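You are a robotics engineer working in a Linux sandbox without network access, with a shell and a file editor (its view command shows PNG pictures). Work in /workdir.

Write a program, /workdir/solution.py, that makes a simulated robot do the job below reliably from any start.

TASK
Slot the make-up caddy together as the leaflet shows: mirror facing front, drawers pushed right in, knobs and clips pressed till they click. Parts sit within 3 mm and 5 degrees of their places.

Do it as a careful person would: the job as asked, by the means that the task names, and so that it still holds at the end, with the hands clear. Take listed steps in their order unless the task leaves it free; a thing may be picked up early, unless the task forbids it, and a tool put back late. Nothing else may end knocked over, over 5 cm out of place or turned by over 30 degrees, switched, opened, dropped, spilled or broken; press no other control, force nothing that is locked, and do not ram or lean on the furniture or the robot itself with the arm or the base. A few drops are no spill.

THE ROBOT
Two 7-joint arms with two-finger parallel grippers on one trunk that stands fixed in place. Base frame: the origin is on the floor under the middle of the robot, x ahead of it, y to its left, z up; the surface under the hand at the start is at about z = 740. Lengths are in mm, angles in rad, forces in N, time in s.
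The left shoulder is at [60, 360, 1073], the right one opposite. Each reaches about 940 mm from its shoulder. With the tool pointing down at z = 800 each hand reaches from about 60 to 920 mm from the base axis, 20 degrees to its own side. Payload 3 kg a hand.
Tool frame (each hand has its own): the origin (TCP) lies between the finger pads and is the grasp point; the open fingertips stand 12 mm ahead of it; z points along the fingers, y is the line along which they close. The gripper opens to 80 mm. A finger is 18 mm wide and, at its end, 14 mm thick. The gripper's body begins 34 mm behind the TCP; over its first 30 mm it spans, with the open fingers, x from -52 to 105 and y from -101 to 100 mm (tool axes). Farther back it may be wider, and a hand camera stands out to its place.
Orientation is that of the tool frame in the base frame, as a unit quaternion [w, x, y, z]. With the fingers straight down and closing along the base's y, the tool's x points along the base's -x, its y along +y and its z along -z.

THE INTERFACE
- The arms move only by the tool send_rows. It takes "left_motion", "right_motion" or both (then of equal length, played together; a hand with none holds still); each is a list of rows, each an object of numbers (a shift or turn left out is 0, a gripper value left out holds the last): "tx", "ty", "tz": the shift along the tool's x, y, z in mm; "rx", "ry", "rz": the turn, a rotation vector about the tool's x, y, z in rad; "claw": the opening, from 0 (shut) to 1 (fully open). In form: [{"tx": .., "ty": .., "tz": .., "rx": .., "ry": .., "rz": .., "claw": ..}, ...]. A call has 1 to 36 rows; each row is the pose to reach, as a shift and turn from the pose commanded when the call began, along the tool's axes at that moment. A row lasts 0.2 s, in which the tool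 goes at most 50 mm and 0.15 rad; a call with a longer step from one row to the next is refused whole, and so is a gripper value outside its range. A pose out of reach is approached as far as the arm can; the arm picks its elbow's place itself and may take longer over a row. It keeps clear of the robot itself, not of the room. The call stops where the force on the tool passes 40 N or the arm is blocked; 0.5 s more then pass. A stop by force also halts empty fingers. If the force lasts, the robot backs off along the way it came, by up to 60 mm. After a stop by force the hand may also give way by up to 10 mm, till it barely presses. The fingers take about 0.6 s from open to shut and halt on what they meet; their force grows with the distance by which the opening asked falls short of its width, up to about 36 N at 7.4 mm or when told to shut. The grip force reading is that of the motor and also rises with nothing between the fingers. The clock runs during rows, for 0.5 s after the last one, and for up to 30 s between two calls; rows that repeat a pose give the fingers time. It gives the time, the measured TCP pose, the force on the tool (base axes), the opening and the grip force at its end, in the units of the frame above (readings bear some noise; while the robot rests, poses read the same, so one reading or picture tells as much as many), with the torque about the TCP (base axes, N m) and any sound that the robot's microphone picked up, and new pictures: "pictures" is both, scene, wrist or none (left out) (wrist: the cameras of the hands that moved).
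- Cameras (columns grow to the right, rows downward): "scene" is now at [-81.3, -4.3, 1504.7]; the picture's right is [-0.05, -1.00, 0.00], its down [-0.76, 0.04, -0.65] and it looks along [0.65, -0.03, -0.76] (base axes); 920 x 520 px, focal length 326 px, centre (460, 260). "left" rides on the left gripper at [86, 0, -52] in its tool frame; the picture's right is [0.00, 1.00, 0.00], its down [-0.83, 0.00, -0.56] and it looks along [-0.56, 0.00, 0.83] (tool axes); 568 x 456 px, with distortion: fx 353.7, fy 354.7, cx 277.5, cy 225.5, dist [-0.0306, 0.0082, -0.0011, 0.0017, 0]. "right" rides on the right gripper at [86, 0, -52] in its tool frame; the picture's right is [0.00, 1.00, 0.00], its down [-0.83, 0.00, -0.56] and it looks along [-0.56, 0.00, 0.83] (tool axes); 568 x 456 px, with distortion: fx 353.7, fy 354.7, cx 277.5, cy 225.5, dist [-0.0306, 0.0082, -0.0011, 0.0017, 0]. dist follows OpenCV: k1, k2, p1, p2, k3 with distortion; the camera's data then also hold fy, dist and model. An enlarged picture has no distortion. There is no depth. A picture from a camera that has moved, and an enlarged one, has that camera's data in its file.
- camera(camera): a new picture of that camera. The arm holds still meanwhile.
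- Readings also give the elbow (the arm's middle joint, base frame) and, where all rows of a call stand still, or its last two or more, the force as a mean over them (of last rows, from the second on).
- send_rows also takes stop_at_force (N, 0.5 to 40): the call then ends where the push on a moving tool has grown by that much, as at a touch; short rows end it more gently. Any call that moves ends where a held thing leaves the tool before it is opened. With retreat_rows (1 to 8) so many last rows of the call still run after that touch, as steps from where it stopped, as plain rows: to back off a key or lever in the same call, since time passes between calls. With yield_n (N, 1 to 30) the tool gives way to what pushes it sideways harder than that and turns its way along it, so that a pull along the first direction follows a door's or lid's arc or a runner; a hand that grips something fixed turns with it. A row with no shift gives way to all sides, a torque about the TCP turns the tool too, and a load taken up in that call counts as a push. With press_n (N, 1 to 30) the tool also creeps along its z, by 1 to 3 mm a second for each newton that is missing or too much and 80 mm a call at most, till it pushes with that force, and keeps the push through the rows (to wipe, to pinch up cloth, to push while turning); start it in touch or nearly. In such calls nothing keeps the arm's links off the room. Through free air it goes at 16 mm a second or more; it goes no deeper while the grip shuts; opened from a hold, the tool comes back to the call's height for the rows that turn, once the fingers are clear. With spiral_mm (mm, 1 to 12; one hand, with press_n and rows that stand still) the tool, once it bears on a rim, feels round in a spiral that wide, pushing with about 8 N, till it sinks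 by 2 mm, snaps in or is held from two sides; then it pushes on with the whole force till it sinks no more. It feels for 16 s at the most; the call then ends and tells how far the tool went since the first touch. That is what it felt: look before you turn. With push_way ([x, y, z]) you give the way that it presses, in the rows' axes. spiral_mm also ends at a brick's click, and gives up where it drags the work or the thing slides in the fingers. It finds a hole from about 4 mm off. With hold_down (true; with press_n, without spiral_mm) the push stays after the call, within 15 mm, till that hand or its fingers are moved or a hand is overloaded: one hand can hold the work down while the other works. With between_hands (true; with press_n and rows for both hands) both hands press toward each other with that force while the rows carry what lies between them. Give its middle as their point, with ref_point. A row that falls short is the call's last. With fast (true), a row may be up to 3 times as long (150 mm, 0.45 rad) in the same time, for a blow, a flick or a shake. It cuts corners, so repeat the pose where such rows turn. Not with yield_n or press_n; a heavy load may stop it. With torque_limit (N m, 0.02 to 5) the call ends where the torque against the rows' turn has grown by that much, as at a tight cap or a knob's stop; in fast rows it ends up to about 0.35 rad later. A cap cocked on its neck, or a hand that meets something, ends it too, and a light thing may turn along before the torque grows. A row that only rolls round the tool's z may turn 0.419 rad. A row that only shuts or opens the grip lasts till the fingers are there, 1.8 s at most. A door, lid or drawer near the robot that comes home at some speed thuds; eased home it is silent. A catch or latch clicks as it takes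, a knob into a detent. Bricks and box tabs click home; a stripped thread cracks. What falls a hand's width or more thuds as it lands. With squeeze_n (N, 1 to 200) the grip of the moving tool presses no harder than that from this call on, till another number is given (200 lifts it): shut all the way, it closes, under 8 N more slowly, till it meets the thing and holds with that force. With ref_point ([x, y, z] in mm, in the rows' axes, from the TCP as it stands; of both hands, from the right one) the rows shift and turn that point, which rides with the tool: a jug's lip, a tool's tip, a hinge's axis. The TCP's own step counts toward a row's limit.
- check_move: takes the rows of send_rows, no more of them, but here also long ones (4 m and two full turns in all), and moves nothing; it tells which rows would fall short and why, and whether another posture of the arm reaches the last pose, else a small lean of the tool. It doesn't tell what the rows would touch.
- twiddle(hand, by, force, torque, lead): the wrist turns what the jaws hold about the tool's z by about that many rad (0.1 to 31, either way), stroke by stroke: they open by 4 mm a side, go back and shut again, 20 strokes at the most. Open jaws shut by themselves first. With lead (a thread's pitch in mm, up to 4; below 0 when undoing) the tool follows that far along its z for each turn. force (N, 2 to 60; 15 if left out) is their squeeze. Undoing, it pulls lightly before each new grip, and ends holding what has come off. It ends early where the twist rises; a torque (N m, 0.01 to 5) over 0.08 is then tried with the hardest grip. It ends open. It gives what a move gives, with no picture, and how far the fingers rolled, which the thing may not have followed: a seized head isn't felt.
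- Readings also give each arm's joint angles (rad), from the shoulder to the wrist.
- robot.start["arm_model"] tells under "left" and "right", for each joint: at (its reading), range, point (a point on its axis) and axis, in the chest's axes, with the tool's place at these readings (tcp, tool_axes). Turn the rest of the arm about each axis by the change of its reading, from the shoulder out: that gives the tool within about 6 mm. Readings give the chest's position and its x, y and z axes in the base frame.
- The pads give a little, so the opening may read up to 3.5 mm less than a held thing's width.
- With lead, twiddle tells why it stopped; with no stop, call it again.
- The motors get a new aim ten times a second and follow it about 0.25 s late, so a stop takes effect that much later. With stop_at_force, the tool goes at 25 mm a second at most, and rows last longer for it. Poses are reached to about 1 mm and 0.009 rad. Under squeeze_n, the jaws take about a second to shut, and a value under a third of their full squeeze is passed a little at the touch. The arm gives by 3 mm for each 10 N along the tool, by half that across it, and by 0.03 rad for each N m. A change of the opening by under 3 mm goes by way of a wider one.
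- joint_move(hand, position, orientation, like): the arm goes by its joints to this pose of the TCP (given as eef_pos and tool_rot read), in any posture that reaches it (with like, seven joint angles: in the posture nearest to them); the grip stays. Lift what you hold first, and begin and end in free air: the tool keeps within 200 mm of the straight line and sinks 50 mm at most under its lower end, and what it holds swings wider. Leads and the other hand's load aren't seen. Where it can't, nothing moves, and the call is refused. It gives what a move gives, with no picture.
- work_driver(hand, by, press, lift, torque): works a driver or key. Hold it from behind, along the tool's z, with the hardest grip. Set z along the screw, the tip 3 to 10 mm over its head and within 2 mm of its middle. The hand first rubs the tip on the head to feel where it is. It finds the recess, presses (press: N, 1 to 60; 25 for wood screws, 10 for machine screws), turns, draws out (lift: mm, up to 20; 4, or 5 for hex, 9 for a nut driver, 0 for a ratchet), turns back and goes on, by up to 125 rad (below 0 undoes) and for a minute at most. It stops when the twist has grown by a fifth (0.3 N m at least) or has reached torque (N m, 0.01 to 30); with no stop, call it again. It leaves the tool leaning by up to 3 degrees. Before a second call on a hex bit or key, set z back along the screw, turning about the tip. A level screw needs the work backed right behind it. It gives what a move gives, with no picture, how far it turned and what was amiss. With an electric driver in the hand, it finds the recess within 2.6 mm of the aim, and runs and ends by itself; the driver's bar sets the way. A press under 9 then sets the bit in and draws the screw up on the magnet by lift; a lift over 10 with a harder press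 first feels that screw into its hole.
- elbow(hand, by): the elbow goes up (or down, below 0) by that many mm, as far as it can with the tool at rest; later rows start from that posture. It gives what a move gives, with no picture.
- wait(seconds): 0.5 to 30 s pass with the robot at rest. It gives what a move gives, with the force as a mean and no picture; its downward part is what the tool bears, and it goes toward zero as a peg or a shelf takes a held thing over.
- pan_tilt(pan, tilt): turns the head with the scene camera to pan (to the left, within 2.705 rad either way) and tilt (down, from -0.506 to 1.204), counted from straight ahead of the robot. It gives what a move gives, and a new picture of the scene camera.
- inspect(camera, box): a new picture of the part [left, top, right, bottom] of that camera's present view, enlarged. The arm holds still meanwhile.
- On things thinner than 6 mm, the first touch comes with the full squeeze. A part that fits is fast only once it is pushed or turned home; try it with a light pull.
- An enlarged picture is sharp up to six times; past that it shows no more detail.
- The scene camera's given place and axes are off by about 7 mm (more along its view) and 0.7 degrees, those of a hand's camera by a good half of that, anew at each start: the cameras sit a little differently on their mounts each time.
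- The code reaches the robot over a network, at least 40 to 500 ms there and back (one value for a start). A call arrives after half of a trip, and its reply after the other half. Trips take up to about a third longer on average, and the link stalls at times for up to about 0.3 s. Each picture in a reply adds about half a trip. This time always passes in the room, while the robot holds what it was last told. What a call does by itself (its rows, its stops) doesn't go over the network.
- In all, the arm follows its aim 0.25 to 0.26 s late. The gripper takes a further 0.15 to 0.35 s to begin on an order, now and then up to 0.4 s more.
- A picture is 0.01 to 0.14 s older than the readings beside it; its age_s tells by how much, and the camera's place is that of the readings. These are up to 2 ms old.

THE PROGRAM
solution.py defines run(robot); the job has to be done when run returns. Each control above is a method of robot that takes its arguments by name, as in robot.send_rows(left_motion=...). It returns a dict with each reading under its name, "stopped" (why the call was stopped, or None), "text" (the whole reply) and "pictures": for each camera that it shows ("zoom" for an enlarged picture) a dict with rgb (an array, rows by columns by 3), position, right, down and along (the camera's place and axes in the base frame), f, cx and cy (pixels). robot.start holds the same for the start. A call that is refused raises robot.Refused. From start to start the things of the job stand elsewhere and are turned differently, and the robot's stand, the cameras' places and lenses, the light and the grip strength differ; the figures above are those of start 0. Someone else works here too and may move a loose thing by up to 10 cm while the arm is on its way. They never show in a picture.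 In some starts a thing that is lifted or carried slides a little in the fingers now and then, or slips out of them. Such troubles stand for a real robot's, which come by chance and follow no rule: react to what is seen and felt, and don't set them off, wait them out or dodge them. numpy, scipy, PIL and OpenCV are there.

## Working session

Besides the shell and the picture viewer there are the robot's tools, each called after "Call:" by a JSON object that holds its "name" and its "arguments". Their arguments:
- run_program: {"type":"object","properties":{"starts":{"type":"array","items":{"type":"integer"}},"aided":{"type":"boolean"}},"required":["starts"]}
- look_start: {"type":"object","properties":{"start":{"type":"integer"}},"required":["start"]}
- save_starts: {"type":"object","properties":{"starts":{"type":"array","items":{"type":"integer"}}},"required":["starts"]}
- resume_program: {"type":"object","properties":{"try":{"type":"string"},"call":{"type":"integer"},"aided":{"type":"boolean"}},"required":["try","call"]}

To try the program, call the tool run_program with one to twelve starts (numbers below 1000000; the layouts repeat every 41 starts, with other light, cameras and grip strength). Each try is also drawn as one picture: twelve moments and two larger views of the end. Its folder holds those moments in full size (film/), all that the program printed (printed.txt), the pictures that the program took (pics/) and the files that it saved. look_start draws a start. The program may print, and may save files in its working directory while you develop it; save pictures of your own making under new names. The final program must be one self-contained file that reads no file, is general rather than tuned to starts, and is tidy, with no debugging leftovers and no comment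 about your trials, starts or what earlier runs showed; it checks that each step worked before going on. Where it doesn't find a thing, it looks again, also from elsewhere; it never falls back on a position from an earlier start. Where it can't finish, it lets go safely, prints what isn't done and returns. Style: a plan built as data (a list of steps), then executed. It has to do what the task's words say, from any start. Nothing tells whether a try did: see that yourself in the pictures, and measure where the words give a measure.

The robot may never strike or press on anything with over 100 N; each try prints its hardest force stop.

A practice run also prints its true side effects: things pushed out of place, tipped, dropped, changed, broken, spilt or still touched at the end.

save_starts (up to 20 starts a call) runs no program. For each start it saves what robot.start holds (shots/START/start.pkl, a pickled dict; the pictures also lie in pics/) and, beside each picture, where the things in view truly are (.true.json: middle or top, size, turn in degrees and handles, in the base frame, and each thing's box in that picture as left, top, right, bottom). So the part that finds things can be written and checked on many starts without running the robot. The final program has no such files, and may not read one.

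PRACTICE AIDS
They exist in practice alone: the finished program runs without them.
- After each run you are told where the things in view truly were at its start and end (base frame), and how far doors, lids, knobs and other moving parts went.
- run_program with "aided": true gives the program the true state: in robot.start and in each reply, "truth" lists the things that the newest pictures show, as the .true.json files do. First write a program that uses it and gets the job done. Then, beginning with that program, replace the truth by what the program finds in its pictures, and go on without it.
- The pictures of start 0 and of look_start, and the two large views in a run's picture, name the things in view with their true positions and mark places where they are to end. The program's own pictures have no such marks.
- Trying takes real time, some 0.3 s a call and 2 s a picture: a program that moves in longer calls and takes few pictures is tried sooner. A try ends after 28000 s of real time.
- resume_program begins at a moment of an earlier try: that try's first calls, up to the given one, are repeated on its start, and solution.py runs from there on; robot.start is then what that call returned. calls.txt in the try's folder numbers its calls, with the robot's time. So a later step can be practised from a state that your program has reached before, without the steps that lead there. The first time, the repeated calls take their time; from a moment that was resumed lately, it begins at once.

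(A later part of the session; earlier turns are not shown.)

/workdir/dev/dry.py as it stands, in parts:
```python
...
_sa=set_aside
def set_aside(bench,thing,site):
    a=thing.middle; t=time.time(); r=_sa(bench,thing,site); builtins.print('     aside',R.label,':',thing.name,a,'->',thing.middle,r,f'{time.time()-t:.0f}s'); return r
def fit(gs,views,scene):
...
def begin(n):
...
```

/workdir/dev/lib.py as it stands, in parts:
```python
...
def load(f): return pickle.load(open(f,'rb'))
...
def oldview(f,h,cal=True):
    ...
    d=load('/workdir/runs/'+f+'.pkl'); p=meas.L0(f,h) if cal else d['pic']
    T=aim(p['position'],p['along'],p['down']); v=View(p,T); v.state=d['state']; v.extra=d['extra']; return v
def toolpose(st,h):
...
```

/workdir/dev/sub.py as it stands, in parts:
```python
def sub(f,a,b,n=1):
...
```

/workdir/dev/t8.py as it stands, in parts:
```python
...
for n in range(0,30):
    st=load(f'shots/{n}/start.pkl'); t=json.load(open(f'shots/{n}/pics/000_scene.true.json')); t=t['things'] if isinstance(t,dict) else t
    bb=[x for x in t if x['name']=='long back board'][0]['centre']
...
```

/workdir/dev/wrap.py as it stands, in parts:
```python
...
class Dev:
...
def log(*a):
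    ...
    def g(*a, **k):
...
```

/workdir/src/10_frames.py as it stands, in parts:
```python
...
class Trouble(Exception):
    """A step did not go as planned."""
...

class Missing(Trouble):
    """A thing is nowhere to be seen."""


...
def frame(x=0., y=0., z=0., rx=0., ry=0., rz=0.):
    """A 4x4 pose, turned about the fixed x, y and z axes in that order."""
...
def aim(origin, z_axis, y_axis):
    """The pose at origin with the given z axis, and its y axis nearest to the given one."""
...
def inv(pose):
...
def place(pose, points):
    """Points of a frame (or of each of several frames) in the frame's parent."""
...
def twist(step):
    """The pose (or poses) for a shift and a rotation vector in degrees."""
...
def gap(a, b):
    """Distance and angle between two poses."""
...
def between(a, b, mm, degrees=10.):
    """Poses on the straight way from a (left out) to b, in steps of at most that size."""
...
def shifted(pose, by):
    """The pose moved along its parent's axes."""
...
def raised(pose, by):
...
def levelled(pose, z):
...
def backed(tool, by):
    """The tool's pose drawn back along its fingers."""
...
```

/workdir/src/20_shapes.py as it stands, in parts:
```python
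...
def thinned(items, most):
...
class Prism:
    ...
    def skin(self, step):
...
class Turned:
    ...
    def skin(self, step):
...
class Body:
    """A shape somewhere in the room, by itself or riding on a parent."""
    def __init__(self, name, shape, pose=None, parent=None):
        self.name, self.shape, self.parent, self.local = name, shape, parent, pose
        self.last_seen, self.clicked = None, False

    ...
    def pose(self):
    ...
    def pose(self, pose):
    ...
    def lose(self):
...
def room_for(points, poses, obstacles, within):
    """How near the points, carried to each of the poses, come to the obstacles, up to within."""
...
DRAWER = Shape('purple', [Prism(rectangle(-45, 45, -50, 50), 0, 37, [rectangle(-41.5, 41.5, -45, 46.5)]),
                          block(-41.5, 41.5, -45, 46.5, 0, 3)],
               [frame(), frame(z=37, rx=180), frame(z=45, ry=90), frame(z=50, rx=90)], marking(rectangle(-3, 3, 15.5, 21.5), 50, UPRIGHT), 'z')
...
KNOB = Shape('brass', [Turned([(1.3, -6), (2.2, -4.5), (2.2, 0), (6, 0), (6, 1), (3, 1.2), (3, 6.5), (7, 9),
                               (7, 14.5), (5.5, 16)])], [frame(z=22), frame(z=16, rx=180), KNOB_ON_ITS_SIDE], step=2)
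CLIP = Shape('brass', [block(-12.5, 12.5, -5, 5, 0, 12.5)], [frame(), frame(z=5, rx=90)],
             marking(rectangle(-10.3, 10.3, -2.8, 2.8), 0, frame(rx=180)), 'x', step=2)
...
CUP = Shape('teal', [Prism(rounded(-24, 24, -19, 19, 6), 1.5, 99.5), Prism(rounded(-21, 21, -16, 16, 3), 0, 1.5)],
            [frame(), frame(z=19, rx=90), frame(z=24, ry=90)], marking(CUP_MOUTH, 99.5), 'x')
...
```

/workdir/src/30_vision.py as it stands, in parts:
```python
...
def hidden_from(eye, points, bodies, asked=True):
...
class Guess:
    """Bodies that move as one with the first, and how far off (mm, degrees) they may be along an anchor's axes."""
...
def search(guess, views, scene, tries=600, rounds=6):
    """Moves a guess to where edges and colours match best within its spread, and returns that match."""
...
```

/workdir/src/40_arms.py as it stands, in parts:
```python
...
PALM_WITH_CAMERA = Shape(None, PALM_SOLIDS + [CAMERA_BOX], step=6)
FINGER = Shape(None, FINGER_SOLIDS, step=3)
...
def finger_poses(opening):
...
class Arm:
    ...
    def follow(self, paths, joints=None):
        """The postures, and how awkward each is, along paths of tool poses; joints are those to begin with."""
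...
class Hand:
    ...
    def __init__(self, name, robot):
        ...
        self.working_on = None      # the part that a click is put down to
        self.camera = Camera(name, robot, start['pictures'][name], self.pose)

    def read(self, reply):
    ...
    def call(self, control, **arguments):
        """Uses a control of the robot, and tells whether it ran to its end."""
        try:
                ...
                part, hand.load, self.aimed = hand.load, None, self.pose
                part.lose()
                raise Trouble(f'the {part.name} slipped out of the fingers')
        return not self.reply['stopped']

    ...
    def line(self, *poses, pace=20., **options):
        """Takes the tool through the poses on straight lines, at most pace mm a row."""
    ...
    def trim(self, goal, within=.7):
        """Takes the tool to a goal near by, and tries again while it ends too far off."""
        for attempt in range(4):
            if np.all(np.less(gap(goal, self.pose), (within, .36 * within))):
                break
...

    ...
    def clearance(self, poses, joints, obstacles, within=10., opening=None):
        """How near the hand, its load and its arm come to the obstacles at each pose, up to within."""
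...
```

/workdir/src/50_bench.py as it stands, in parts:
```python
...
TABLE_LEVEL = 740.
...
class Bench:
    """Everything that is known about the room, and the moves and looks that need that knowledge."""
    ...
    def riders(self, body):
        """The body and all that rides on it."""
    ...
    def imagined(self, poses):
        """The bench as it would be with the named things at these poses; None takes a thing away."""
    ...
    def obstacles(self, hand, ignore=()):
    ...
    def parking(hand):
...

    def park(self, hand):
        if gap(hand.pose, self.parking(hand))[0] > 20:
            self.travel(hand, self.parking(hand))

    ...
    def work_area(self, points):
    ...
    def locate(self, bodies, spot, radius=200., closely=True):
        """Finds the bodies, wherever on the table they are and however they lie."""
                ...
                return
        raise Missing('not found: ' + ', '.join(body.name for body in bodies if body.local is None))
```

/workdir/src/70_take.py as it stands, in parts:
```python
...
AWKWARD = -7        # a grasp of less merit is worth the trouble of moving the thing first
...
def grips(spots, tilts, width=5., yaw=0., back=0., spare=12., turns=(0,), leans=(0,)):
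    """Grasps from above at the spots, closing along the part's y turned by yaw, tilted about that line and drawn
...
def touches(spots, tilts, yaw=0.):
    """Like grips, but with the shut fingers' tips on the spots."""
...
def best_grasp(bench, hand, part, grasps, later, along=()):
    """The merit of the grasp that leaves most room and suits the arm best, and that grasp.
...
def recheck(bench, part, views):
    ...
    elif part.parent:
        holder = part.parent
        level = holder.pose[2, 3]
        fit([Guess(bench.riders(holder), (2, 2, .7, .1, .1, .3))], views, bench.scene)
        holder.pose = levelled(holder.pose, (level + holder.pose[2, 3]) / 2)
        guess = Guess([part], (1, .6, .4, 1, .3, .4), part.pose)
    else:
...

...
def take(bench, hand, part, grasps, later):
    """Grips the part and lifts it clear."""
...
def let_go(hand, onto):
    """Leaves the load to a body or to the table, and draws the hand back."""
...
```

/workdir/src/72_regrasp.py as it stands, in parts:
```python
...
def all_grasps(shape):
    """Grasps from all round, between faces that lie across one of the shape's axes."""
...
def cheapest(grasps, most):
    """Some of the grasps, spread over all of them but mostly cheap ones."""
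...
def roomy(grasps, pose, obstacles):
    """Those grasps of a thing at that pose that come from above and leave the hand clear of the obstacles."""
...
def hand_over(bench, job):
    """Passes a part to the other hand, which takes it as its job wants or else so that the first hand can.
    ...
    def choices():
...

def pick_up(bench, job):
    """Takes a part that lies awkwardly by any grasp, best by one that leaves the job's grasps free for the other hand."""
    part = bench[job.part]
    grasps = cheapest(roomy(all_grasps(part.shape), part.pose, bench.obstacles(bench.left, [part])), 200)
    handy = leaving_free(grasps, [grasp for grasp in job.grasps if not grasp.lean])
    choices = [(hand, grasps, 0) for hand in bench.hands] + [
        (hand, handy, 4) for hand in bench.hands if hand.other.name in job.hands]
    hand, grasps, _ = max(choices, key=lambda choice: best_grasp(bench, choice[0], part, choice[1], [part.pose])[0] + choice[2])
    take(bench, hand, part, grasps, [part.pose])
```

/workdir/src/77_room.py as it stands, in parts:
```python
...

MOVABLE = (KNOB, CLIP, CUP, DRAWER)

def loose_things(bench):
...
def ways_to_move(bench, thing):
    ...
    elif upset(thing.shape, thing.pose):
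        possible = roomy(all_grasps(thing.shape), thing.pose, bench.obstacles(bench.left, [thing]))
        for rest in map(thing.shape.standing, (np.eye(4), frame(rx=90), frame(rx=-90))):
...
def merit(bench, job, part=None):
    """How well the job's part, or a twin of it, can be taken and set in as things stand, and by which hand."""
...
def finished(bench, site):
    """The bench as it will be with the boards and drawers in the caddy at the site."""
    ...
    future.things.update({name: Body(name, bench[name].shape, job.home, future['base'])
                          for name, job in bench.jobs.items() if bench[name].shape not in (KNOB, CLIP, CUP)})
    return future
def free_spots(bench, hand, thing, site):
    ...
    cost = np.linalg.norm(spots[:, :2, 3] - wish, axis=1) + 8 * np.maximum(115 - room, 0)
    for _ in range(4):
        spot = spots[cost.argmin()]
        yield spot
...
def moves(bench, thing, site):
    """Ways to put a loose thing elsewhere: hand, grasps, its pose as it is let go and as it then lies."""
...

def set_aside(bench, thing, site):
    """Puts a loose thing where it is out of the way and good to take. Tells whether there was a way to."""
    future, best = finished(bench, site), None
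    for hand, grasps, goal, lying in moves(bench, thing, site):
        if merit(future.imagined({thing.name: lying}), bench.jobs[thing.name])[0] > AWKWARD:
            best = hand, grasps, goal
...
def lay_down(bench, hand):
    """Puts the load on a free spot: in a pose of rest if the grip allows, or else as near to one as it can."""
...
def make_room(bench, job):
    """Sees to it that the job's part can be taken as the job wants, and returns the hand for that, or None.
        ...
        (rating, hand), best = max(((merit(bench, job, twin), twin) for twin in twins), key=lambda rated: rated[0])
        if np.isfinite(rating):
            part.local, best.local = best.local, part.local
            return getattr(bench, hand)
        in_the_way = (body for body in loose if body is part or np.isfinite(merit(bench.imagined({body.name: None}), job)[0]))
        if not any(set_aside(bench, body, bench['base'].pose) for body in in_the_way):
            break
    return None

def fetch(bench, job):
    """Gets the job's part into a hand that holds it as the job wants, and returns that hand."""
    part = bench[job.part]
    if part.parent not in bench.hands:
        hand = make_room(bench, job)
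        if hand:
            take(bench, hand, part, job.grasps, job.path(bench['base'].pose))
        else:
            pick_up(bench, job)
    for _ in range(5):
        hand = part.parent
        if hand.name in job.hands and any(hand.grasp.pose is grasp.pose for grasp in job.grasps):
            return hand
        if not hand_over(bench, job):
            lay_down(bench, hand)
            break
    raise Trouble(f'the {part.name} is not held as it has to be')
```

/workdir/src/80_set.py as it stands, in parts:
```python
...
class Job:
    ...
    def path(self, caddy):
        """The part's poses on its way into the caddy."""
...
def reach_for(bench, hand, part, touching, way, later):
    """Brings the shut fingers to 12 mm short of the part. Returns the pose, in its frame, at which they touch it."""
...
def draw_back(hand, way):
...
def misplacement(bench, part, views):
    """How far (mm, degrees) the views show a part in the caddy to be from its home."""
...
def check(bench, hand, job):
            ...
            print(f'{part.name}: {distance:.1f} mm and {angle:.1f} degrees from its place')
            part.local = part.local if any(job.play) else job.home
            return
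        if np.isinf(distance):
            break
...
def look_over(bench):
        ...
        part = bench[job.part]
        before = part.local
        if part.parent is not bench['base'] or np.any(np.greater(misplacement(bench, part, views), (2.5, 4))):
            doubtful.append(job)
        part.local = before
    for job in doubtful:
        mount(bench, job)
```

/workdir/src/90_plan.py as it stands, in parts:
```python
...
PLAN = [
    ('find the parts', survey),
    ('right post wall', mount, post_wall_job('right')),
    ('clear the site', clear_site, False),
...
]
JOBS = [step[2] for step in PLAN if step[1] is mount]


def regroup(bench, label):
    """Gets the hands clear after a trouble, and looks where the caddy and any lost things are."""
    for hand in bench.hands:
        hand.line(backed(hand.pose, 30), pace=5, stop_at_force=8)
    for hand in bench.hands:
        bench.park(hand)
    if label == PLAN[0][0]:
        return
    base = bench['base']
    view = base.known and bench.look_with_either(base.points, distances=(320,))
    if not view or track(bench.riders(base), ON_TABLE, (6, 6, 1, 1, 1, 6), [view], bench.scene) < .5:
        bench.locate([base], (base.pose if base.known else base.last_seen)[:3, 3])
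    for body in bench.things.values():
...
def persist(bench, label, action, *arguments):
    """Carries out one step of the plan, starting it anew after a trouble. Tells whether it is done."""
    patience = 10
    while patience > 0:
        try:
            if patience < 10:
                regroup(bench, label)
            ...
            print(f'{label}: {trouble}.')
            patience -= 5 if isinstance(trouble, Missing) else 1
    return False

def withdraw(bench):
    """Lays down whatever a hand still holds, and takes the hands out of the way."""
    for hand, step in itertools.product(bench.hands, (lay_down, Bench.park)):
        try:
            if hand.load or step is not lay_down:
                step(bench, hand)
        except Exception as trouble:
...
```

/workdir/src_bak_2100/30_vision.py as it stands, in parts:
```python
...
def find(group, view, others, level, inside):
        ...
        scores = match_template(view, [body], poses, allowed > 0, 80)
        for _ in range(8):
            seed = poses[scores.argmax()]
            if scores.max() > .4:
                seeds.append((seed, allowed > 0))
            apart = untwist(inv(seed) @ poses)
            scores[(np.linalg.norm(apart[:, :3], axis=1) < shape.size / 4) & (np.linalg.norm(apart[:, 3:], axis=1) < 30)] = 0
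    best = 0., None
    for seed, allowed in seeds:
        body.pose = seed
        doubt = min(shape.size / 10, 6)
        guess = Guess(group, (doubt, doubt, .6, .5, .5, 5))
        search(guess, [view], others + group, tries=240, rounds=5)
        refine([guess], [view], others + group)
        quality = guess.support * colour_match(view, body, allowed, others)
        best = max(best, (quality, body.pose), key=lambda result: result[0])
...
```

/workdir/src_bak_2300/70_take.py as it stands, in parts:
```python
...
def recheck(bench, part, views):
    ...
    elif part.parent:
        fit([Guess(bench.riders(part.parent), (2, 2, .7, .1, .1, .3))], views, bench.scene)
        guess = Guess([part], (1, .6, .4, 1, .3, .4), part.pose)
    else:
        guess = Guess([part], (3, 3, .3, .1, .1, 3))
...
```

```bash
cd /workdir && cat > /tmp/e2.py <<'E'
exec(open('dev/sub.py').read())
S,A,Bn,T,R,M,P,Q='src/20_shapes.py','src/40_arms.py','src/50_bench.py','src/70_take.py','src/77_room.py','src/80_set.py','src/90_plan.py','src/72_regrasp.py'
sub(T,"""        holder = part.parent
        level = holder.pose[2, 3]
        fit([Guess(bench.riders(holder), (2, 2, .7, .1, .1, .3))], views, bench.scene)
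        holder.pose = levelled(holder.pose, (level + holder.pose[2, 3]) / 2)
""","""        fit([Guess(bench.riders(part.parent), (2, 2, .7, .1, .1, .3))], views, bench.scene)
        part.parent.pose = levelled(part.parent.pose, part.parent.pose[2, 3])
""")
sub(S,"self.last_seen, self.clicked = None, False","self.last_seen, self.clicked, self.seated = None, False, False")
sub(R,"MOVABLE = (KNOB, CLIP, CUP, DRAWER)","FITTINGS = (KNOB, CLIP, CUP)\nMOVABLE = (*FITTINGS, DRAWER)")
sub(R,"bench[name].shape not in (KNOB, CLIP, CUP)","bench[name].shape not in FITTINGS")
sub(R,"""    for _ in range(4):
        loose = sorted(""","""    for attempt in range(4):
        loose = sorted(""")
sub(R,"""        if np.isfinite(rating):
            part.local, best.local = best.local, part.local
            return getattr(bench, hand)
""","""        if np.isfinite(rating):
            part.local, best.local = best.local, part.local
            if rating > AWKWARD or attempt or part not in loose or not set_aside(bench, part, bench['base'].pose):
                return getattr(bench, hand)
            continue
""")
sub(R,"""def fetch(bench, job):""","""def open_way(bench, part):
    \"\"\"Shifts on a free way by which a lying part gets into the open, the best first.\"\"\"
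    others = [body for body in bench.obstacles(bench.left, [part]) if body.name != 'table']
    points, level = part.points - part.middle, bench.racks[2, 3]
    rated = []
    for turn in range(0, 360, 15):
        shifts = np.arange(0, 165, 5)[:, None] * frame(rz=turn)[:3, 0]
        poses = twist(np.c_[part.middle + shifts, 0 * shifts])
        room = room_for(points + [0, 0, 2], poses, others, 3)
        blocked = (room < min(room[0], 1) - .7) | ~bench.work_area(poses[:, :3, 3] - [part.shape.size / 2 + 30, 0, 0])
        poses[:, 2, 3] = level
        space = (room_for(thinned(points, 60) * [1, 1, 0] + [0, 0, 8], poses, others, 45)
                 + room_for(np.array([[0, 0, 70.]]), poses, others, 130) / 3)
        score = (space - np.linalg.norm(shifts, axis=1) / 8)[:np.argmax([*blocked[1:], True]) + 1]
        if score.argmax() > 3:
            rated.append((score.max(), turn, shifts[score.argmax()]))
    return [shift for *_, shift in sorted(rated, reverse=True)]


def drag(bench, part):
    \"\"\"Drags a part into the open with the fingertips. Tells whether there was a way to.\"\"\"
    points, middle = part.points, part.middle
    tops = points[~hidden_from(middle + [0, 0, 5000], points + [0, 0, .5], [b for b in bench.scene if b.parent not in bench.hands])]
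    tops = tops[np.argsort(np.linalg.norm((tops - middle)[:, :2], axis=1) - 2 * tops[:, 2])][:60:10]
    touching = [replace(touch, pose=inv(part.pose) @ touch.pose)
                for yaw in range(0, 180, 30) for touch in touches(tops, (0, 20, -20, 40, -40), yaw)]
    for shift in open_way(bench, part)[:8]:
        later = [part.pose, *between(part.pose, shifted(part.pose, shift), 15)]
        rating, hand = max(((best_grasp(bench, hand, part, touching, later)[0], hand) for hand in bench.hands if not hand.load),
                           key=lambda rated: rated[0])
        if np.isfinite(rating):
            down = np.array([0, 0, -1.])
            touch = reach_for(bench, hand, part, touching, down, later[-1])
            hand.line(shifted(part.pose @ touch, 5 * down), pace=1, stop_at_force=2)
            hand.line(shifted(hand.pose, shift), pace=5, press_n=4, push_way=(down @ hand.pose[:3, :3]).tolist())
            draw_back(hand, down)
            bench.locate([part], middle + shift, 120)
            return True
    return False


def free_up(bench, part):
    \"\"\"Makes room for the fingers round a part: takes a loose thing away from it, or drags it into the open.\"\"\"
    near = [body for body in loose_things(bench) if body is not part
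            and np.linalg.norm(body.middle - part.middle) < part.shape.size / 2 + 130]
    blocking = [body for body in near if body.shape is CUP or handles(bench.imagined({body.name: None}), part)]
    site = bench['base'].pose
    if not (any(set_aside(bench, body, site) for body in blocking) or drag(bench, part)
            or any(set_aside(bench, body, site) for body in near)):
        raise Missing(f'the {part.name} lies where the fingers do not get at it')


def fetch(bench, job):""")
sub(R,"""    if part.parent not in bench.hands:
        hand = make_room(bench, job)
        if hand:
            take(bench, hand, part, job.grasps, job.path(bench['base'].pose))
        else:
            pick_up(bench, job)
    for _ in range(5):
        hand = part.parent
        if hand.name in job.hands and any(hand.grasp.pose is grasp.pose for grasp in job.grasps):
            return hand
        if not hand_over(bench, job):
            lay_down(bench, hand)
            break
    raise""","""    for _ in range(8):
        hand = part.parent
        if hand not in bench.hands:
            hand = make_room(bench, job)
            if hand:
                take(bench, hand, part, job.grasps, job.path(bench['base'].pose))
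            elif not pick_up(bench, job):
                free_up(bench, part)
        elif hand.name in job.hands and any(hand.grasp.pose is grasp.pose for grasp in job.grasps):
            return hand
        elif not hand_over(bench, job):
            lay_down(bench, hand)
            break
    raise""")
sub(Q,'''def pick_up(bench, job):
    """Takes a part that lies awkwardly by any grasp, best by one that leaves the job's grasps free for the other hand."""
    part = bench[job.part]
    grasps = cheapest(roomy(all_grasps(part.shape), part.pose, bench.obstacles(bench.left, [part])), 200)
''','''def handles(bench, part):
    """Grasps that have room as a part lies."""
    return roomy(all_grasps(part.shape), part.pose, bench.obstacles(bench.left, [part]))


def pick_up(bench, job):
    """Takes a part that lies awkwardly by any grasp, best by one that leaves the job's grasps free for the other hand.
    Tells whether there was such a grasp."""
    part = bench[job.part]
    grasps = cheapest(handles(bench, part), 200)
''')
sub(Q,"""    hand, grasps, _ = max(choices, key=lambda choice: best_grasp(bench, choice[0], part, choice[1], [part.pose])[0] + choice[2])
    take(bench, hand, part, grasps, [part.pose])
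""","""    ratings = [best_grasp(bench, hand, part, grasps, [part.pose])[0] + bonus for hand, grasps, bonus in choices]
    if np.isinf(max(ratings)):
        return False
    hand, grasps, _ = choices[np.argmax(ratings)]
    take(bench, hand, part, grasps, [part.pose])
    return True
""")
sub(R,"possible = roomy(all_grasps(thing.shape), thing.pose, bench.obstacles(bench.left, [thing]))","possible = handles(bench, thing)")
# checking
sub(M,"""            part.local = part.local if any(job.play) else job.home
            return
""","""            part.local, part.seated = part.local if any(job.play) else job.home, True
            return
""")
sub(M,"""    part.lose()
    raise Trouble(f'the {part.name} does not sit right')
""","""    if part.seated and part.shape not in FITTINGS:
        part.local = job.home
        raise Lasting(f'the {part.name} no longer sits right')
    part.lose()
    raise Trouble(f'the {part.name} does not sit right')
""")
sub(M,"""        before = part.local
        if part.parent is not bench['base'] or np.any(np.greater(misplacement(bench, part, views), (2.5, 4))):
            doubtful.append(job)
        part.local = before
""","""        before = part.local
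        distance, angle = misplacement(bench, part, views)
        part.local = before
        built_in = np.isinf(distance) and part.seated and part.shape not in FITTINGS
        if part.parent is not bench['base'] or (distance > 2.5 or angle > 4) and not built_in:
            doubtful.append(job)
""")
sub('src/10_frames.py','''class Missing(Trouble):
    """A thing is nowhere to be seen."""
''','''class Lasting(Trouble):
    """A trouble that another attempt is unlikely to mend."""
''')
sub(Bn,"raise Missing(","raise Lasting(")
sub(R,"raise Missing(","raise Lasting(")
sub(P,"isinstance(trouble, Missing)","isinstance(trouble, Lasting)")
sub(P,"""    patience = 10
    while patience > 0:
        try:
            if patience < 10:""","""    patience = PATIENCE
    while patience > 0:
        try:
            if patience < PATIENCE:""")
sub(P,"""JOBS = [step[2] for step in PLAN if step[1] is mount]

""","""JOBS = [step[2] for step in PLAN if step[1] is mount]
PATIENCE = 14       # troubles that one step may run into


def back_off(bench, hand):
    \"\"\"Draws a hand back from whatever it is at, if there is room behind it, and brings its elbow up.\"\"\"
    poses = np.array([hand.pose, backed(hand.pose, 30)])
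    (joints,), (awkward,) = hand.arm.follow(poses[None], hand.joints[None])
    here, there = hand.clearance(poses, joints, bench.obstacles(hand), 10)
    if there > here - 2 and np.isfinite(awkward[1]):
        hand.line(poses[1], pace=5, stop_at_force=8)
    if abs(hand.joints[2]) > .7:
        hand.call('elbow', hand=hand.name, by=100)

""")
sub(P,"""    for hand in bench.hands:
        hand.line(backed(hand.pose, 30), pace=5, stop_at_force=8)
    for hand in bench.hands:
        bench.park(hand)
""","""    for hand in bench.hands:
        if not bench.parked(hand):
            back_off(bench, hand)
    for hand in bench.hands:
        bench.park(hand)
""")
sub(Bn,"""    def park(self, hand):
        if gap(hand.pose, self.parking(hand))[0] > 20:
""","""    def parked(self, hand):
        return gap(hand.pose, self.parking(hand))[0] < 20

    def park(self, hand):
        if not self.parked(hand):
""")
sub(P,'''def withdraw(bench):
    """Lays down whatever a hand still holds, and takes the hands out of the way."""
    for hand, step in itertools.product(bench.hands, (lay_down, Bench.park)):
        try:
            if hand.load or step is not lay_down:
''','''def lower(_, hand):
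    """Leaves the load on whatever is under it."""
    hand.line(raised(hand.pose, TABLE_LEVEL - hand.pose[2, 3]), pace=4, stop_at_force=4)
    let_go(hand, None)


def withdraw(bench):
    """Lays down whatever a hand still holds, and takes the hands out of the way."""
    for hand, step in itertools.product(bench.hands, (lay_down, lower, Bench.park)):
        try:
            if hand.load or step is Bench.park:
''')
E
python /tmp/e2.py; sed -n 108,119p src/30_vision.py; python dev/build.py; (time python dev/dry.py 0 1 2 5 13) 2>&1 | cut -c1-200
```

```text
        return np.vstack(points)[seen], kinds[seen]


def hidden_from(eye, points, bodies, asked=True):
    hidden = np.zeros(len(points), bool)
    for body in bodies:
        rest, back = np.flatnonzero(asked & ~hidden), inv(body.pose)
        if len(rest):
            hidden[rest] = body.shape.screening(place(back, points[rest]), place(back, eye)) > 0
    return hidden


2859 lines
== start 0
     aside clear the site : right clip [668.83  -8.86 746.25] -> [430.   320.   746.25] True 3s
     aside left divider : cup [702.   384.   789.75] -> [530.   380.   789.75] True 1s
   ! lower drawer : right hand touches lower drawer 0.0
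   ! upper drawer : right hand touches upper drawer 0.2
   ! left clip : right near other arm 10
   site [485.   -64.99   0.  ] calls 594 55s
== start 1
     aside clear the site : right clip [ 746.46 -108.15  746.25] -> [ 410.   -380.    746.25] True 4s
     aside clear the site : lower knob [641.59  -2.6  746.67] -> [ 670.   -200.    746.67] True 11s
     aside back board : left clip [706.98  59.64 746.25] -> [450.   300.   746.25] True 5s
     aside back board : lower knob [ 670.   -200.    746.67] -> [ 670.   -200.    746.67] True 7s
     aside back board : lower knob [ 670.   -200.    746.67] -> [ 670.   -200.    746.67] True 6s
     aside back board : lower knob [ 670.   -200.    746.67] -> [ 670.   -200.    746.67] True 7s
     aside back board : lower knob [ 670.   -200.    746.67] -> [ 670.   -200.    746.67] True 7s
     aside back board : lower knob [ 670.   -200.    746.67] -> [ 670.   -200.    746.67] True 7s
     aside back board : lower knob [ 670.   -200.    746.67] -> [ 670.   -200.    746.67] True 6s
     aside back board : lower knob [ 670.   -200.    746.67] -> [ 670.   -200.    746.67] True 7s
   TROUBLE back board : the back board is not held as it has to be
   ! lower drawer : right hand touches lower drawer 0.2
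   ! upper drawer : right hand touches upper drawer 0.0
   site [485.   -64.99  -0.  ] calls 682 171s
== start 2
     aside clear the site : left clip [ 625.7  -192.47  746.25] -> [390.   200.   746.25] True 8s
     aside clear the site : lower knob [ 675.18 -110.7   751.  ] -> [ 410.   -388.79  746.67] True 11s
   ! lower drawer : right hand touches lower drawer 0.0
     aside upper drawer : upper drawer [ 541.  -477.   758.5] -> [ 510.  -380.   758.5] True 1s
   ! upper drawer : right hand touches upper drawer 0.2
     right upper knob -6.0 0.4s [ 0.    8.22 16.66] z [-0.   -0.91 -0.41] x [ 0.    0.41 -0.91] turn 90 lean 0
   site [485.   -64.99   0.  ] calls 604 71s
== start 5
     aside clear the site : left clip [693.63 -34.54 746.25] -> [450.   300.   746.25] True 6s
     aside clear the site : lower knob [647.37  17.   751.  ] -> [ 670. -220.  751.] True 52s
     aside clear round the caddy : lower knob [ 670. -220.  751.] -> [ 661.21 -220.    746.67] True 5s
     aside left divider : cup [774.   262.   789.75] -> [570.   320.   789.75] True 1s
   ! upper drawer : right hand touches upper drawer 0.0
   site [485.   -64.99  -0.  ] calls 619 113s
== start 13
     aside clear the site : cup [687.   -66.   789.75] -> [430.   320.   789.75] True 1s
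     aside clear the site : lower knob [685.23  67.37 746.67] -> [ 450.   -380.    746.67] True 9s
     aside lower drawer : lower drawer [ 482.  -225.   758.5] -> [ 530.  -360.   758.5] True 1s
   ! lower drawer : right hand touches lower drawer 0.2
   site [485.   -64.99   0.  ] calls 599 67s

real	7m56.551s
user	7m55.555s
sys	0m0.676s
```

```bash
cd /workdir && cat > /tmp/e3.py <<'E'
exec(open('dev/sub.py').read())
S,A,Bn,T,R,M,P,Q='src/20_shapes.py','src/40_arms.py','src/50_bench.py','src/70_take.py','src/77_room.py','src/80_set.py','src/90_plan.py','src/72_regrasp.py'
sub(R,'''def set_aside(bench, thing, site):
    """Puts a loose thing where it is out of the way and good to take. Tells whether there was a way to."""
    future, best = finished(bench, site), None
    for hand, grasps, goal, lying in moves(bench, thing, site):
''','''def set_aside(bench, thing, site, job=None):
    """Puts a loose thing where it is good to take, and out of the way of the caddy and of that job.
    Tells whether there was a way to."""
    future, best = finished(bench, site), None
    for hand, grasps, goal, lying in moves(bench, thing, site):
        if job and job.part != thing.name and np.isinf(merit(bench.imagined({thing.name: lying}), job)[0]):
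            continue
''')
sub(R,"set_aside(bench, body, bench['base'].pose) for body in in_the_way","set_aside(bench, body, bench['base'].pose, job) for body in in_the_way")
sub('dev/dry.py',"""def set_aside(bench,thing,site):
    a=thing.middle; t=time.time(); r=_sa(bench,thing,site)""","""def set_aside(bench,thing,site,*job):
    a=thing.middle; t=time.time(); r=_sa(bench,thing,site,*job)""")
E
python /tmp/e3.py; cat > /tmp/t.py <<'E'
exec(open('/workdir/dev/lib.py').read())
for z in (27,29,30,31,33):
    print(z,[room_for(DRAWER.skin,inv(g.pose)[None],[Body('h',PALM_WITH_CAMERA,np.eye(4))],9)[0].round(1) for g in grips([(43.25,-27,z)],(-30,-20,-38),3.5,yaw=90)])
E
python /tmp/t.py; cat > /tmp/t2.py <<'E'
import sys
sys.argv=['x','-w']
exec(open('/workdir/dev/dry.py').read())
for n in (1,7,20,21):
    begin(n); builtins.print('start',n,B.racks[:3,3])
    B['base'].pose=frame(485,-65,752)
    for nm in ('left clip','right clip','lower knob','cup','lower drawer','upper drawer'): B[nm].local=None
    for k in ('back board','mirror'):
        j=B.jobs[k]; h=getattr(B,j.hands[0])
        r=sorted([(round(_bg(B,h,B[k],[g],j.path(B['base'].pose))[0],1),g.pose[:3,3].round().tolist(),round(np.degrees(np.arcsin(g.pose[0,2]))),int(g.pose[0,0]>0),g.turn,g.lean) for g in j.grasps],reverse=True)
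        builtins.print(k,sum(np.isfinite(x[0]) for x in r),[tuple(map(str,x)) for x in r[:4]])
        B[k].local=None
E
python /tmp/t2.py | sed "s/'//g"
```

```text
27 [np.float64(9.0), np.float64(9.0), np.float64(9.0), np.float64(9.0), np.float64(9.0), np.float64(9.0)]
29 [np.float64(9.0), np.float64(9.0), np.float64(9.0), np.float64(9.0), np.float64(9.0), np.float64(9.0)]
30 [np.float64(9.0), np.float64(9.0), np.float64(9.0), np.float64(9.0), np.float64(9.0), np.float64(9.0)]
31 [np.float64(9.0), np.float64(9.0), np.float64(9.0), np.float64(9.0), np.float64(9.0), np.float64(9.0)]
33 [np.float64(9.0), np.float64(9.0), np.float64(9.0), np.float64(9.0), np.float64(9.0), np.float64(9.0)]
start 1 [843. -75. 740.]
back board 4 [(-4.2, [70.0, 0.0, 82.0], 0, 1, 0, 3), (-4.3, [-70.0, 0.0, 82.0], 0, 0, 180, 3), (-4.6, [70.0, 0.0, 82.0], 0, 0, 0, 3), (-4.7, [-70.0, 0.0, 82.0], 0, 1, 180, 3)]
mirror 2 [(-3.8, [0.0, 0.0, 77.0], 0, 0, 0, 3), (-4.2, [0.0, 0.0, 77.0], 0, 1, 0, 3), (-inf, [0.0, 0.0, 77.0], 45, 1, 0, 3), (-inf, [0.0, 0.0, 77.0], 45, 1, 0, 0)]
start 7 [843. -75. 740.]
back board 4 [(-4.2, [70.0, 0.0, 82.0], 0, 1, 0, 3), (-4.4, [-70.0, 0.0, 82.0], 0, 0, 180, 3), (-4.6, [70.0, 0.0, 82.0], 0, 0, 0, 3), (-4.7, [-70.0, 0.0, 82.0], 0, 1, 180, 3)]
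mirror 2 [(-3.8, [0.0, 0.0, 77.0], 0, 0, 0, 3), (-4.2, [0.0, 0.0, 77.0], 0, 1, 0, 3), (-inf, [0.0, 0.0, 77.0], 45, 1, 0, 3), (-inf, [0.0, 0.0, 77.0], 45, 1, 0, 0)]
start 20 [ 843. -125.  740.]
back board 12 [(-4.0, [70.0, 0.0, 82.0], 0, 1, 0, 3), (-4.0, [12.0, 0.0, 82.0], 0, 1, 0, 3), (-4.2, [0.0, 0.0, 82.0], 0, 1, 180, 3), (-4.2, [0.0, 0.0, 82.0], 0, 1, 0, 3)]
mirror 2 [(-4.0, [0.0, 0.0, 77.0], 0, 0, 0, 3), (-4.5, [0.0, 0.0, 77.0], 0, 1, 0, 3), (-inf, [0.0, 0.0, 77.0], 45, 1, 0, 3), (-inf, [0.0, 0.0, 77.0], 45, 1, 0, 0)]
start 21 [843. -75. 740.]
back board 4 [(-4.2, [70.0, 0.0, 82.0], 0, 1, 0, 3), (-4.4, [-70.0, 0.0, 82.0], 0, 0, 180, 3), (-4.6, [70.0, 0.0, 82.0], 0, 0, 0, 3), (-4.7, [-70.0, 0.0, 82.0], 0, 1, 180, 3)]
mirror 2 [(-3.8, [0.0, 0.0, 77.0], 0, 0, 0, 3), (-4.2, [0.0, 0.0, 77.0], 0, 1, 0, 3), (-inf, [0.0, 0.0, 77.0], 45, 1, 0, 3), (-inf, [0.0, 0.0, 77.0], 45, 1, 0, 0)]
```

```bash
cd /workdir && python - <<'E'
import glob,re,pickle,numpy as np
np.set_printoptions(precision=1,suppress=True)
for d in sorted(glob.glob('runs/024*'))+sorted(glob.glob('runs/022*')):
    t=open(d+'/log.txt').read()
    try: st=pickle.load(open(d+'/state19.pkl','rb'))
    except: continue
    R=np.linalg.inv(st['racks']); s=t[t.find('== step 19'):t.find('== step 20')].split('\n'); out=[]; g=''
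    for i,l in enumerate(s):
        if 'left mirror [' in l: g=re.sub(r' +',' ',l.split('mirror')[1]); 
        if "{'stop_at_force': 6}" in l and re.search(r' 2[12]\.\d?\]',l):
            p=lambda l: (R@np.r_[np.array(re.search(r'-> \[([^]]*)\]',l)[1].split(),float),1])[:3]
            out.append(f"{p(s[i-1])}>{p(l)}{'STOP' if 'STOP' in l else ''} F{re.search(r'F (.[^]]*.)',l)[1]} {g[g.find('z'):]}")
    print(d[5:],st['racks'][:3,3],*out[:3],sep='\n   ' if len(out)>1 else ' ')
E
cat > /tmp/t.py <<'E'
exec(open('/workdir/dev/lib.py').read())
for y in (-27,-24,-22):
  for z in (27,29,31,33):
    print(y,z,[float(room_for(DRAWER.skin[DRAWER.skin[:,1]<-44],inv(g.pose)[None],[Body('h',FINGER,f) for f in finger_poses(g.opening)],9)[0].round(1)) for g in grips([(43.25,y,z)],(-30,-20,-38),3.5,yaw=90)][::2])
E
python /tmp/t.py
```

```text
024_start10 [793.3 -74.5 740. ] [ -7.  266.6 100.7]>[ -5.1 266.8  78.9] F[-0.2 -0.4 -0.1] z [ 0. 0. -1.] x [-1. 0. -0.] turn 0 lean 3
024_start11 [792.9 -74.8 739.8] [ -7.1 268.1 100.1]>[ -7.6 267.   78.3] F[-1.  -0.3  0.2] z [ 0. 0. -1.] x [-1. 0. -0.] turn 0 lean 3
024_start12 [793.  -74.7 739.4] [ -7.1 267.6 100.8]>[ -5.1 266.9  78.2] F[-1.   0.7 -1.1] z [ 0. 0. -1.] x [-1. 0. -0.] turn 0 lean 3
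024_start13
   [792.9 -74.8 739.7]
   [ -5.4 267.2 100.5]>[ -4.2 267.5  87.4]STOP F[-0.3  0.3 -1.3] z [ 0. 0. -1.] x [-1. 0. -0.] turn 0 lean 3
   [ -6.  267.8 100. ]>[ -4.4 268.1  85.3]STOP F[ 0.3 -0.8 -0.8] z [ 0. 0. -1.] x [-1. 0. -0.] turn 0 lean 3
   [ -6.6 267.3  99.1]>[ -4.7 268.6  85.3]STOP F[ 0.2 -0.2 -0.2] z [ 0. 0. -1.] x [-1. 0. -0.] turn 0 lean 3
024_start3 [ 792.8 -175.1  740.5] [ -7.  267.6 100.6]>[ -4.8 267.2  78.2] F[ 0.7 -0.2  0.1] z [ 0. 0. -1.] x [-1. 0. -0.] turn 0 lean 3
024_start4 [ 793.5 -174.9  739.3] [ -6.1 266.9 101.4]>[ -4.9 267.   78.8] F[ 0.6  0.1 -0.1] z [ 0. 0. -1.] x [-1. 0. -0.] turn 0 lean 3
024_start5 [ 792.9 -124.6  740.1] [ -6.3 268.  100.8]>[ -5.9 268.2  78.4] F[ 0.3  0.3 -0.3] z [ 0. 0. -1.] x [-1. 0. -0.] turn 0 lean 3
024_start7 [842.8 -75.  739.9] [ -7.3 267.6 101.1]>[ -6.3 267.5  79.1] F[-1.3 -0.1  1.3] z [ 0. 0. -1.] x [-1. 0. -0.] turn 0 lean 3
024_start8 [792.7 -75.2 740.1] [ -4.9 268.8 102.2]>[ -5.4 267.8  79.6] F[-1.   0.1  0.3] z [ 0. 0. -1.] x [-1. 0. -0.] turn 0 lean 3
022_start1 [842.8 -74.3 739.9]
022_start11 [792.5 -74.9 739.6]
022_start6 [793.5 -74.8 739.7]
-27 27 [0.1, 3.0, -2.5]
-27 29 [1.1, 3.7, -1.2]
-27 31 [2.1, 4.4, -0.0]
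-27 33 [3.1, 5.0, 1.2]
-24 27 [2.7, 5.8, -0.1]
-24 29 [3.7, 6.5, 1.1]
-24 31 [4.7, 7.2, 2.4]
-24 33 [5.7, 7.9, 3.6]
-22 27 [4.4, 7.7, 1.5]
-22 29 [5.4, 8.4, 2.7]
-22 31 [6.4, 9.0, 3.9]
-22 33 [7.4, 9.0, 5.2]
```

```bash
cd /workdir && python - <<'E'
import json
for n in (0,1,3,5,7,8,10,11,12,13):
    t=json.load(open(f'/workdir/shots/{n}/pics/000_scene.true.json')); t=t['things'] if isinstance(t,dict) else t
    b=[x for x in t if 'back board' in x['name']][0]['centre']
    if n==0: print([x['name'] for x in t])
    print(n,[(x['name'],[round(a-c) for a,c in zip(x['centre'],b)],x['size'],x['yaw'],x.get('tilt')) for x in t if any(k in x['name'] for k in('leaf','mirror','cup'))])
E
grep -A28 "== step 19" runs/024_start13/log.txt | head -30 | sed "s/{'stop_at_force': \([0-9.]*\)}/<\1>/; s/  */ /g; s/send_ //" | cut -c1-200
```

```text
['caddy base', 'sloping side wall', 'left post wall', 'sloping side wall', 'right post wall', 'pocket front', 'pocket divider', 'pocket front', 'pocket divider', 'arched mirror', 'long back board', 'drawer shelf', 'window board', 'small drawer', 'small drawer', 'brush cup']
0 [('arched mirror', [-3, 267, -5], [112.0, 6.0, 74.0], -90.0, 0), ('brush cup', [-91, 459, 2], [48.0, 38.0, 100.0], 4.0, 0)]
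1 [('arched mirror', [-3, 267, -5], [112.0, 6.0, 74.0], -90.0, 0), ('brush cup', [-232, 396, 2], [48.0, 38.0, 100.0], 132.0, 0)]
3 [('arched mirror', [-3, 267, -5], [112.0, 6.0, 74.0], -90.0, 0), ('brush cup', [-247, 452, 2], [48.0, 38.0, 100.0], -138.0, 0)]
5 [('arched mirror', [-3, 267, -5], [112.0, 6.0, 74.0], -90.0, 0), ('brush cup', [-19, 387, 2], [48.0, 38.0, 100.0], 0.0, 0)]
7 [('arched mirror', [-3, 267, -5], [112.0, 6.0, 74.0], -90.0, 0), ('brush cup', [-281, 393, 2], [48.0, 38.0, 100.0], 37.0, 0)]
8 [('arched mirror', [-3, 267, -5], [112.0, 6.0, 74.0], -90.0, 0), ('brush cup', [-246, 375, 2], [48.0, 38.0, 100.0], -162.0, 0)]
10 [('arched mirror', [-3, 267, -5], [112.0, 6.0, 74.0], -90.0, 0), ('brush cup', [-412, 357, 2], [48.0, 38.0, 100.0], -40.0, 0)]
11 [('arched mirror', [-3, 267, -5], [112.0, 6.0, 74.0], -90.0, 0), ('brush cup', [-72, 469, 2], [48.0, 38.0, 100.0], 155.0, 0)]
12 [('arched mirror', [-3, 267, -5], [112.0, 6.0, 74.0], -90.0, 0), ('brush cup', [-112, 421, 2], [48.0, 38.0, 100.0], 104.0, 0)]
13 [('arched mirror', [-3, 267, -5], [112.0, 6.0, 74.0], -90.0, 0), ('brush cup', [-106, 9, 2], [48.0, 38.0, 100.0], -45.0, 0)]
== step 19 mirror calls 750 clock 1532 real 2187
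 > make_room mirror
 grasp 0.2s -3.6 left mirror [ 0. 0. 73.] z [ 0. 0. -1.] x [-1. 0. -0.] turn 0 lean 3
 < make_room 0s left
 grasp 0.2s -3.6 left mirror [ 0. 0. 73.] z [ 0. 0. -1.] x [-1. 0. -0.] turn 0 lean 3
#751 1538.0 l joint n1 [0 0 0] -> [783.2 192.3 888.3] F [0.7 0.1 0.2] T [ 0.01 -0.02 0.02] w 79.8 
#752 1539.3 l n1 [0 0 0] 0.625 -> [783.1 192.1 888.4] F [-0.5 0.1 -0.6] T [ 0.01 0. -0.01] w 49.8 
 f173 0.2s | pocket rack [ 0.8 0.08 -0.46 -0. 0.26 -0.24] sup 0.88 n 232
 f174 0.0s | mirror [-0.17 0.3 0.15 0.28 -0.03 0.22] sup 0.94 n 87
#754 1541.4 l n1 [0 0 0] 0.31875 -> [783.1 192.1 888.3] F [-0.6 0. 0.6] T [ 0. -0.04 -0.01] w 25.9 
#755 1543.3 l n6 [ 0.1 1. 48.6] -> [787.4 192.4 840.2] F [-0.6 0. 0.1] T [ 0.01 -0.04 -0.02] w 25.9 
#756 1545.2 l n7 [-0. 0. 22.] <6> -> [788.6 192.7 827.1] F [-0.3 0.3 -1.3] T [ 0.02 -0.02 0. ] w 25.9 STOP stopped in row 6 (left hand): force 
#757 1546.3 l n2 [ 0. 0. -0.7] -> [786.9 192.6 827.7] F [0.3 0.1 0.6] T [ 0. 0. -0.01] w 25.9 
#758 1548.5 l n8 [ -0.5 -1.2 -50.6] -> [782.8 192. 878.4] F [ 0.3 -0.8 -0.4] T [ 0.01 0.02 -0.02] w 25.9 
 grasp 0.4s -5.9 left mirror [ 0. 0. 73.] z [ 0. 0. -1.] x [-1. 0. -0.] turn 0 lean 3
#759 1549.8 l joint n1 [0 0 0] -> [784.5 193.2 887.9] F [ 0.1 0.7 -0.8] T [-0.07 0.02 0.02] w 25.9 
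#760 1551.1 l n1 [0 0 0] 0.625 -> [783.8 191.9 888.6] F [ 0.8 0.5 -0.2] T [-0.03 -0.02 0.01] w 50.0 
 f175 0.3s | pocket rack [-0.13 -0.05 -0.02 -0.01 0.21 -0.04] sup 0.89 n 230
 f176 0.1s | mirror [-0.08 0.06 0.18 0.07 -0.05 0.04] sup 0.91 n 89
#762 1553.0 l n1 [0 0 0] 0.31875 -> [783.8 191.9 888.6] F [ 0.3 -0.3 -0.9] T [ 0. -0.05 -0.02] w 26.0 
#763 1554.9 l n6 [ 0.1 0.1 48. ] -> [786.8 193. 839.7] F [ 0.2 -0.2 -0.2] T [0. 0.03 0.03] w 26.0 
#764 1556.9 l n7 [ 0. 0. 22.] <6> -> [788.4 193.3 825. ] F [ 0.3 -0.8 -0.8] T [ 0.01 -0.01 0. ] w 26.0 STOP stopped in row 7 (left hand): force 
#765 1558.0 l n2 [ 0. 0. -0.7] -> [788.3 193.2 824.9] F [0.4 0.3 1.5] T [-0.01 0. 0.02] w 26.0 
#766 1560.2 l n8 [ -0.9 -0.5 -52.6] -> [784. 192.7 877.4] F [ 0.8 -0.7 0.4] T [ 0.03 -0.04 0.03] w 26.0 
 grasp 0.3s -6.8 left mirror [ 0. 0. 73.] z [ 0. 0. -1.] x [-1. 0. -0.] turn 0 lean 3
#767 1561.4 l joint n1 [0 0 0] -> [783.8 192.8 888.2] F [ 0.2 -0.3 0.6] T [-0.02 0. 0. ] w 26.0 
#768 1562.7 l n1 [0 0 0] 0.625 -> [783.8 192.7 888.2] F [ 0.5 0.1 -0.3] T [-0.01 0. 0.03] w 50.1 
 f177 0.3s | pocket rack [-0.2 -0.08 -0.23 -0.02 0.12 -0.02] sup 0.90 n 228
 f178 0.1s | mirror [-0.06 0.08 0.17 0.08 0.01 -0.05] sup 0.90 n 87
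--
```

```bash
cd /workdir && python - <<'E'
import cv2,json,numpy as np
exec(open('/workdir/dev/lib.py').read())
ims=[]
for n in (12,13,3,7):
    st=load(f'shots/{n}/start.pkl'); p=st['pictures']['scene']
    t=json.load(open(f'/workdir/shots/{n}/pics/000_scene.true.json')); t=t['things'] if isinstance(t,dict) else t
    b=[x for x in t if 'back board' in x['name']][0]['centre']
    C=aim(p['position'],p['along'],p['down']); 
    pr=lambda P:(lambda l:l[:,:2]/l[:,2:]*p['f']+[p['cx'],p['cy']])(place(inv(C),np.array(P,float)+[b[0],b[1],740]))
    c=pr([(60,60,100)])[0].astype(int); k=3; x0,y0=c[0]-140,c[1]-80
    im=cv2.resize(p['rgb'][y0:y0+150,x0:x0+280,::-1],None,fx=k,fy=k,interpolation=cv2.INTER_CUBIC)
    for P in ([(24,-260,0),(24,400,0)],[(173,-260,260),(173,400,260)],[(24,267,0),(173,267,260)],[(24,-260,0),(173,-260,260)]):
        q=((pr(P)-[x0,y0]+.5)*k).astype(int); cv2.line(im,tuple(q[0]),tuple(q[1]),(0,0,255),1)
    cv2.putText(im,str(n),(5,25),0,1,(0,0,0),2); ims.append(im)
cv2.imwrite('/tmp/a.jpg',np.vstack([np.hstack(ims[:2]),np.hstack(ims[2:])]))
E
```

```text
(no output)
```

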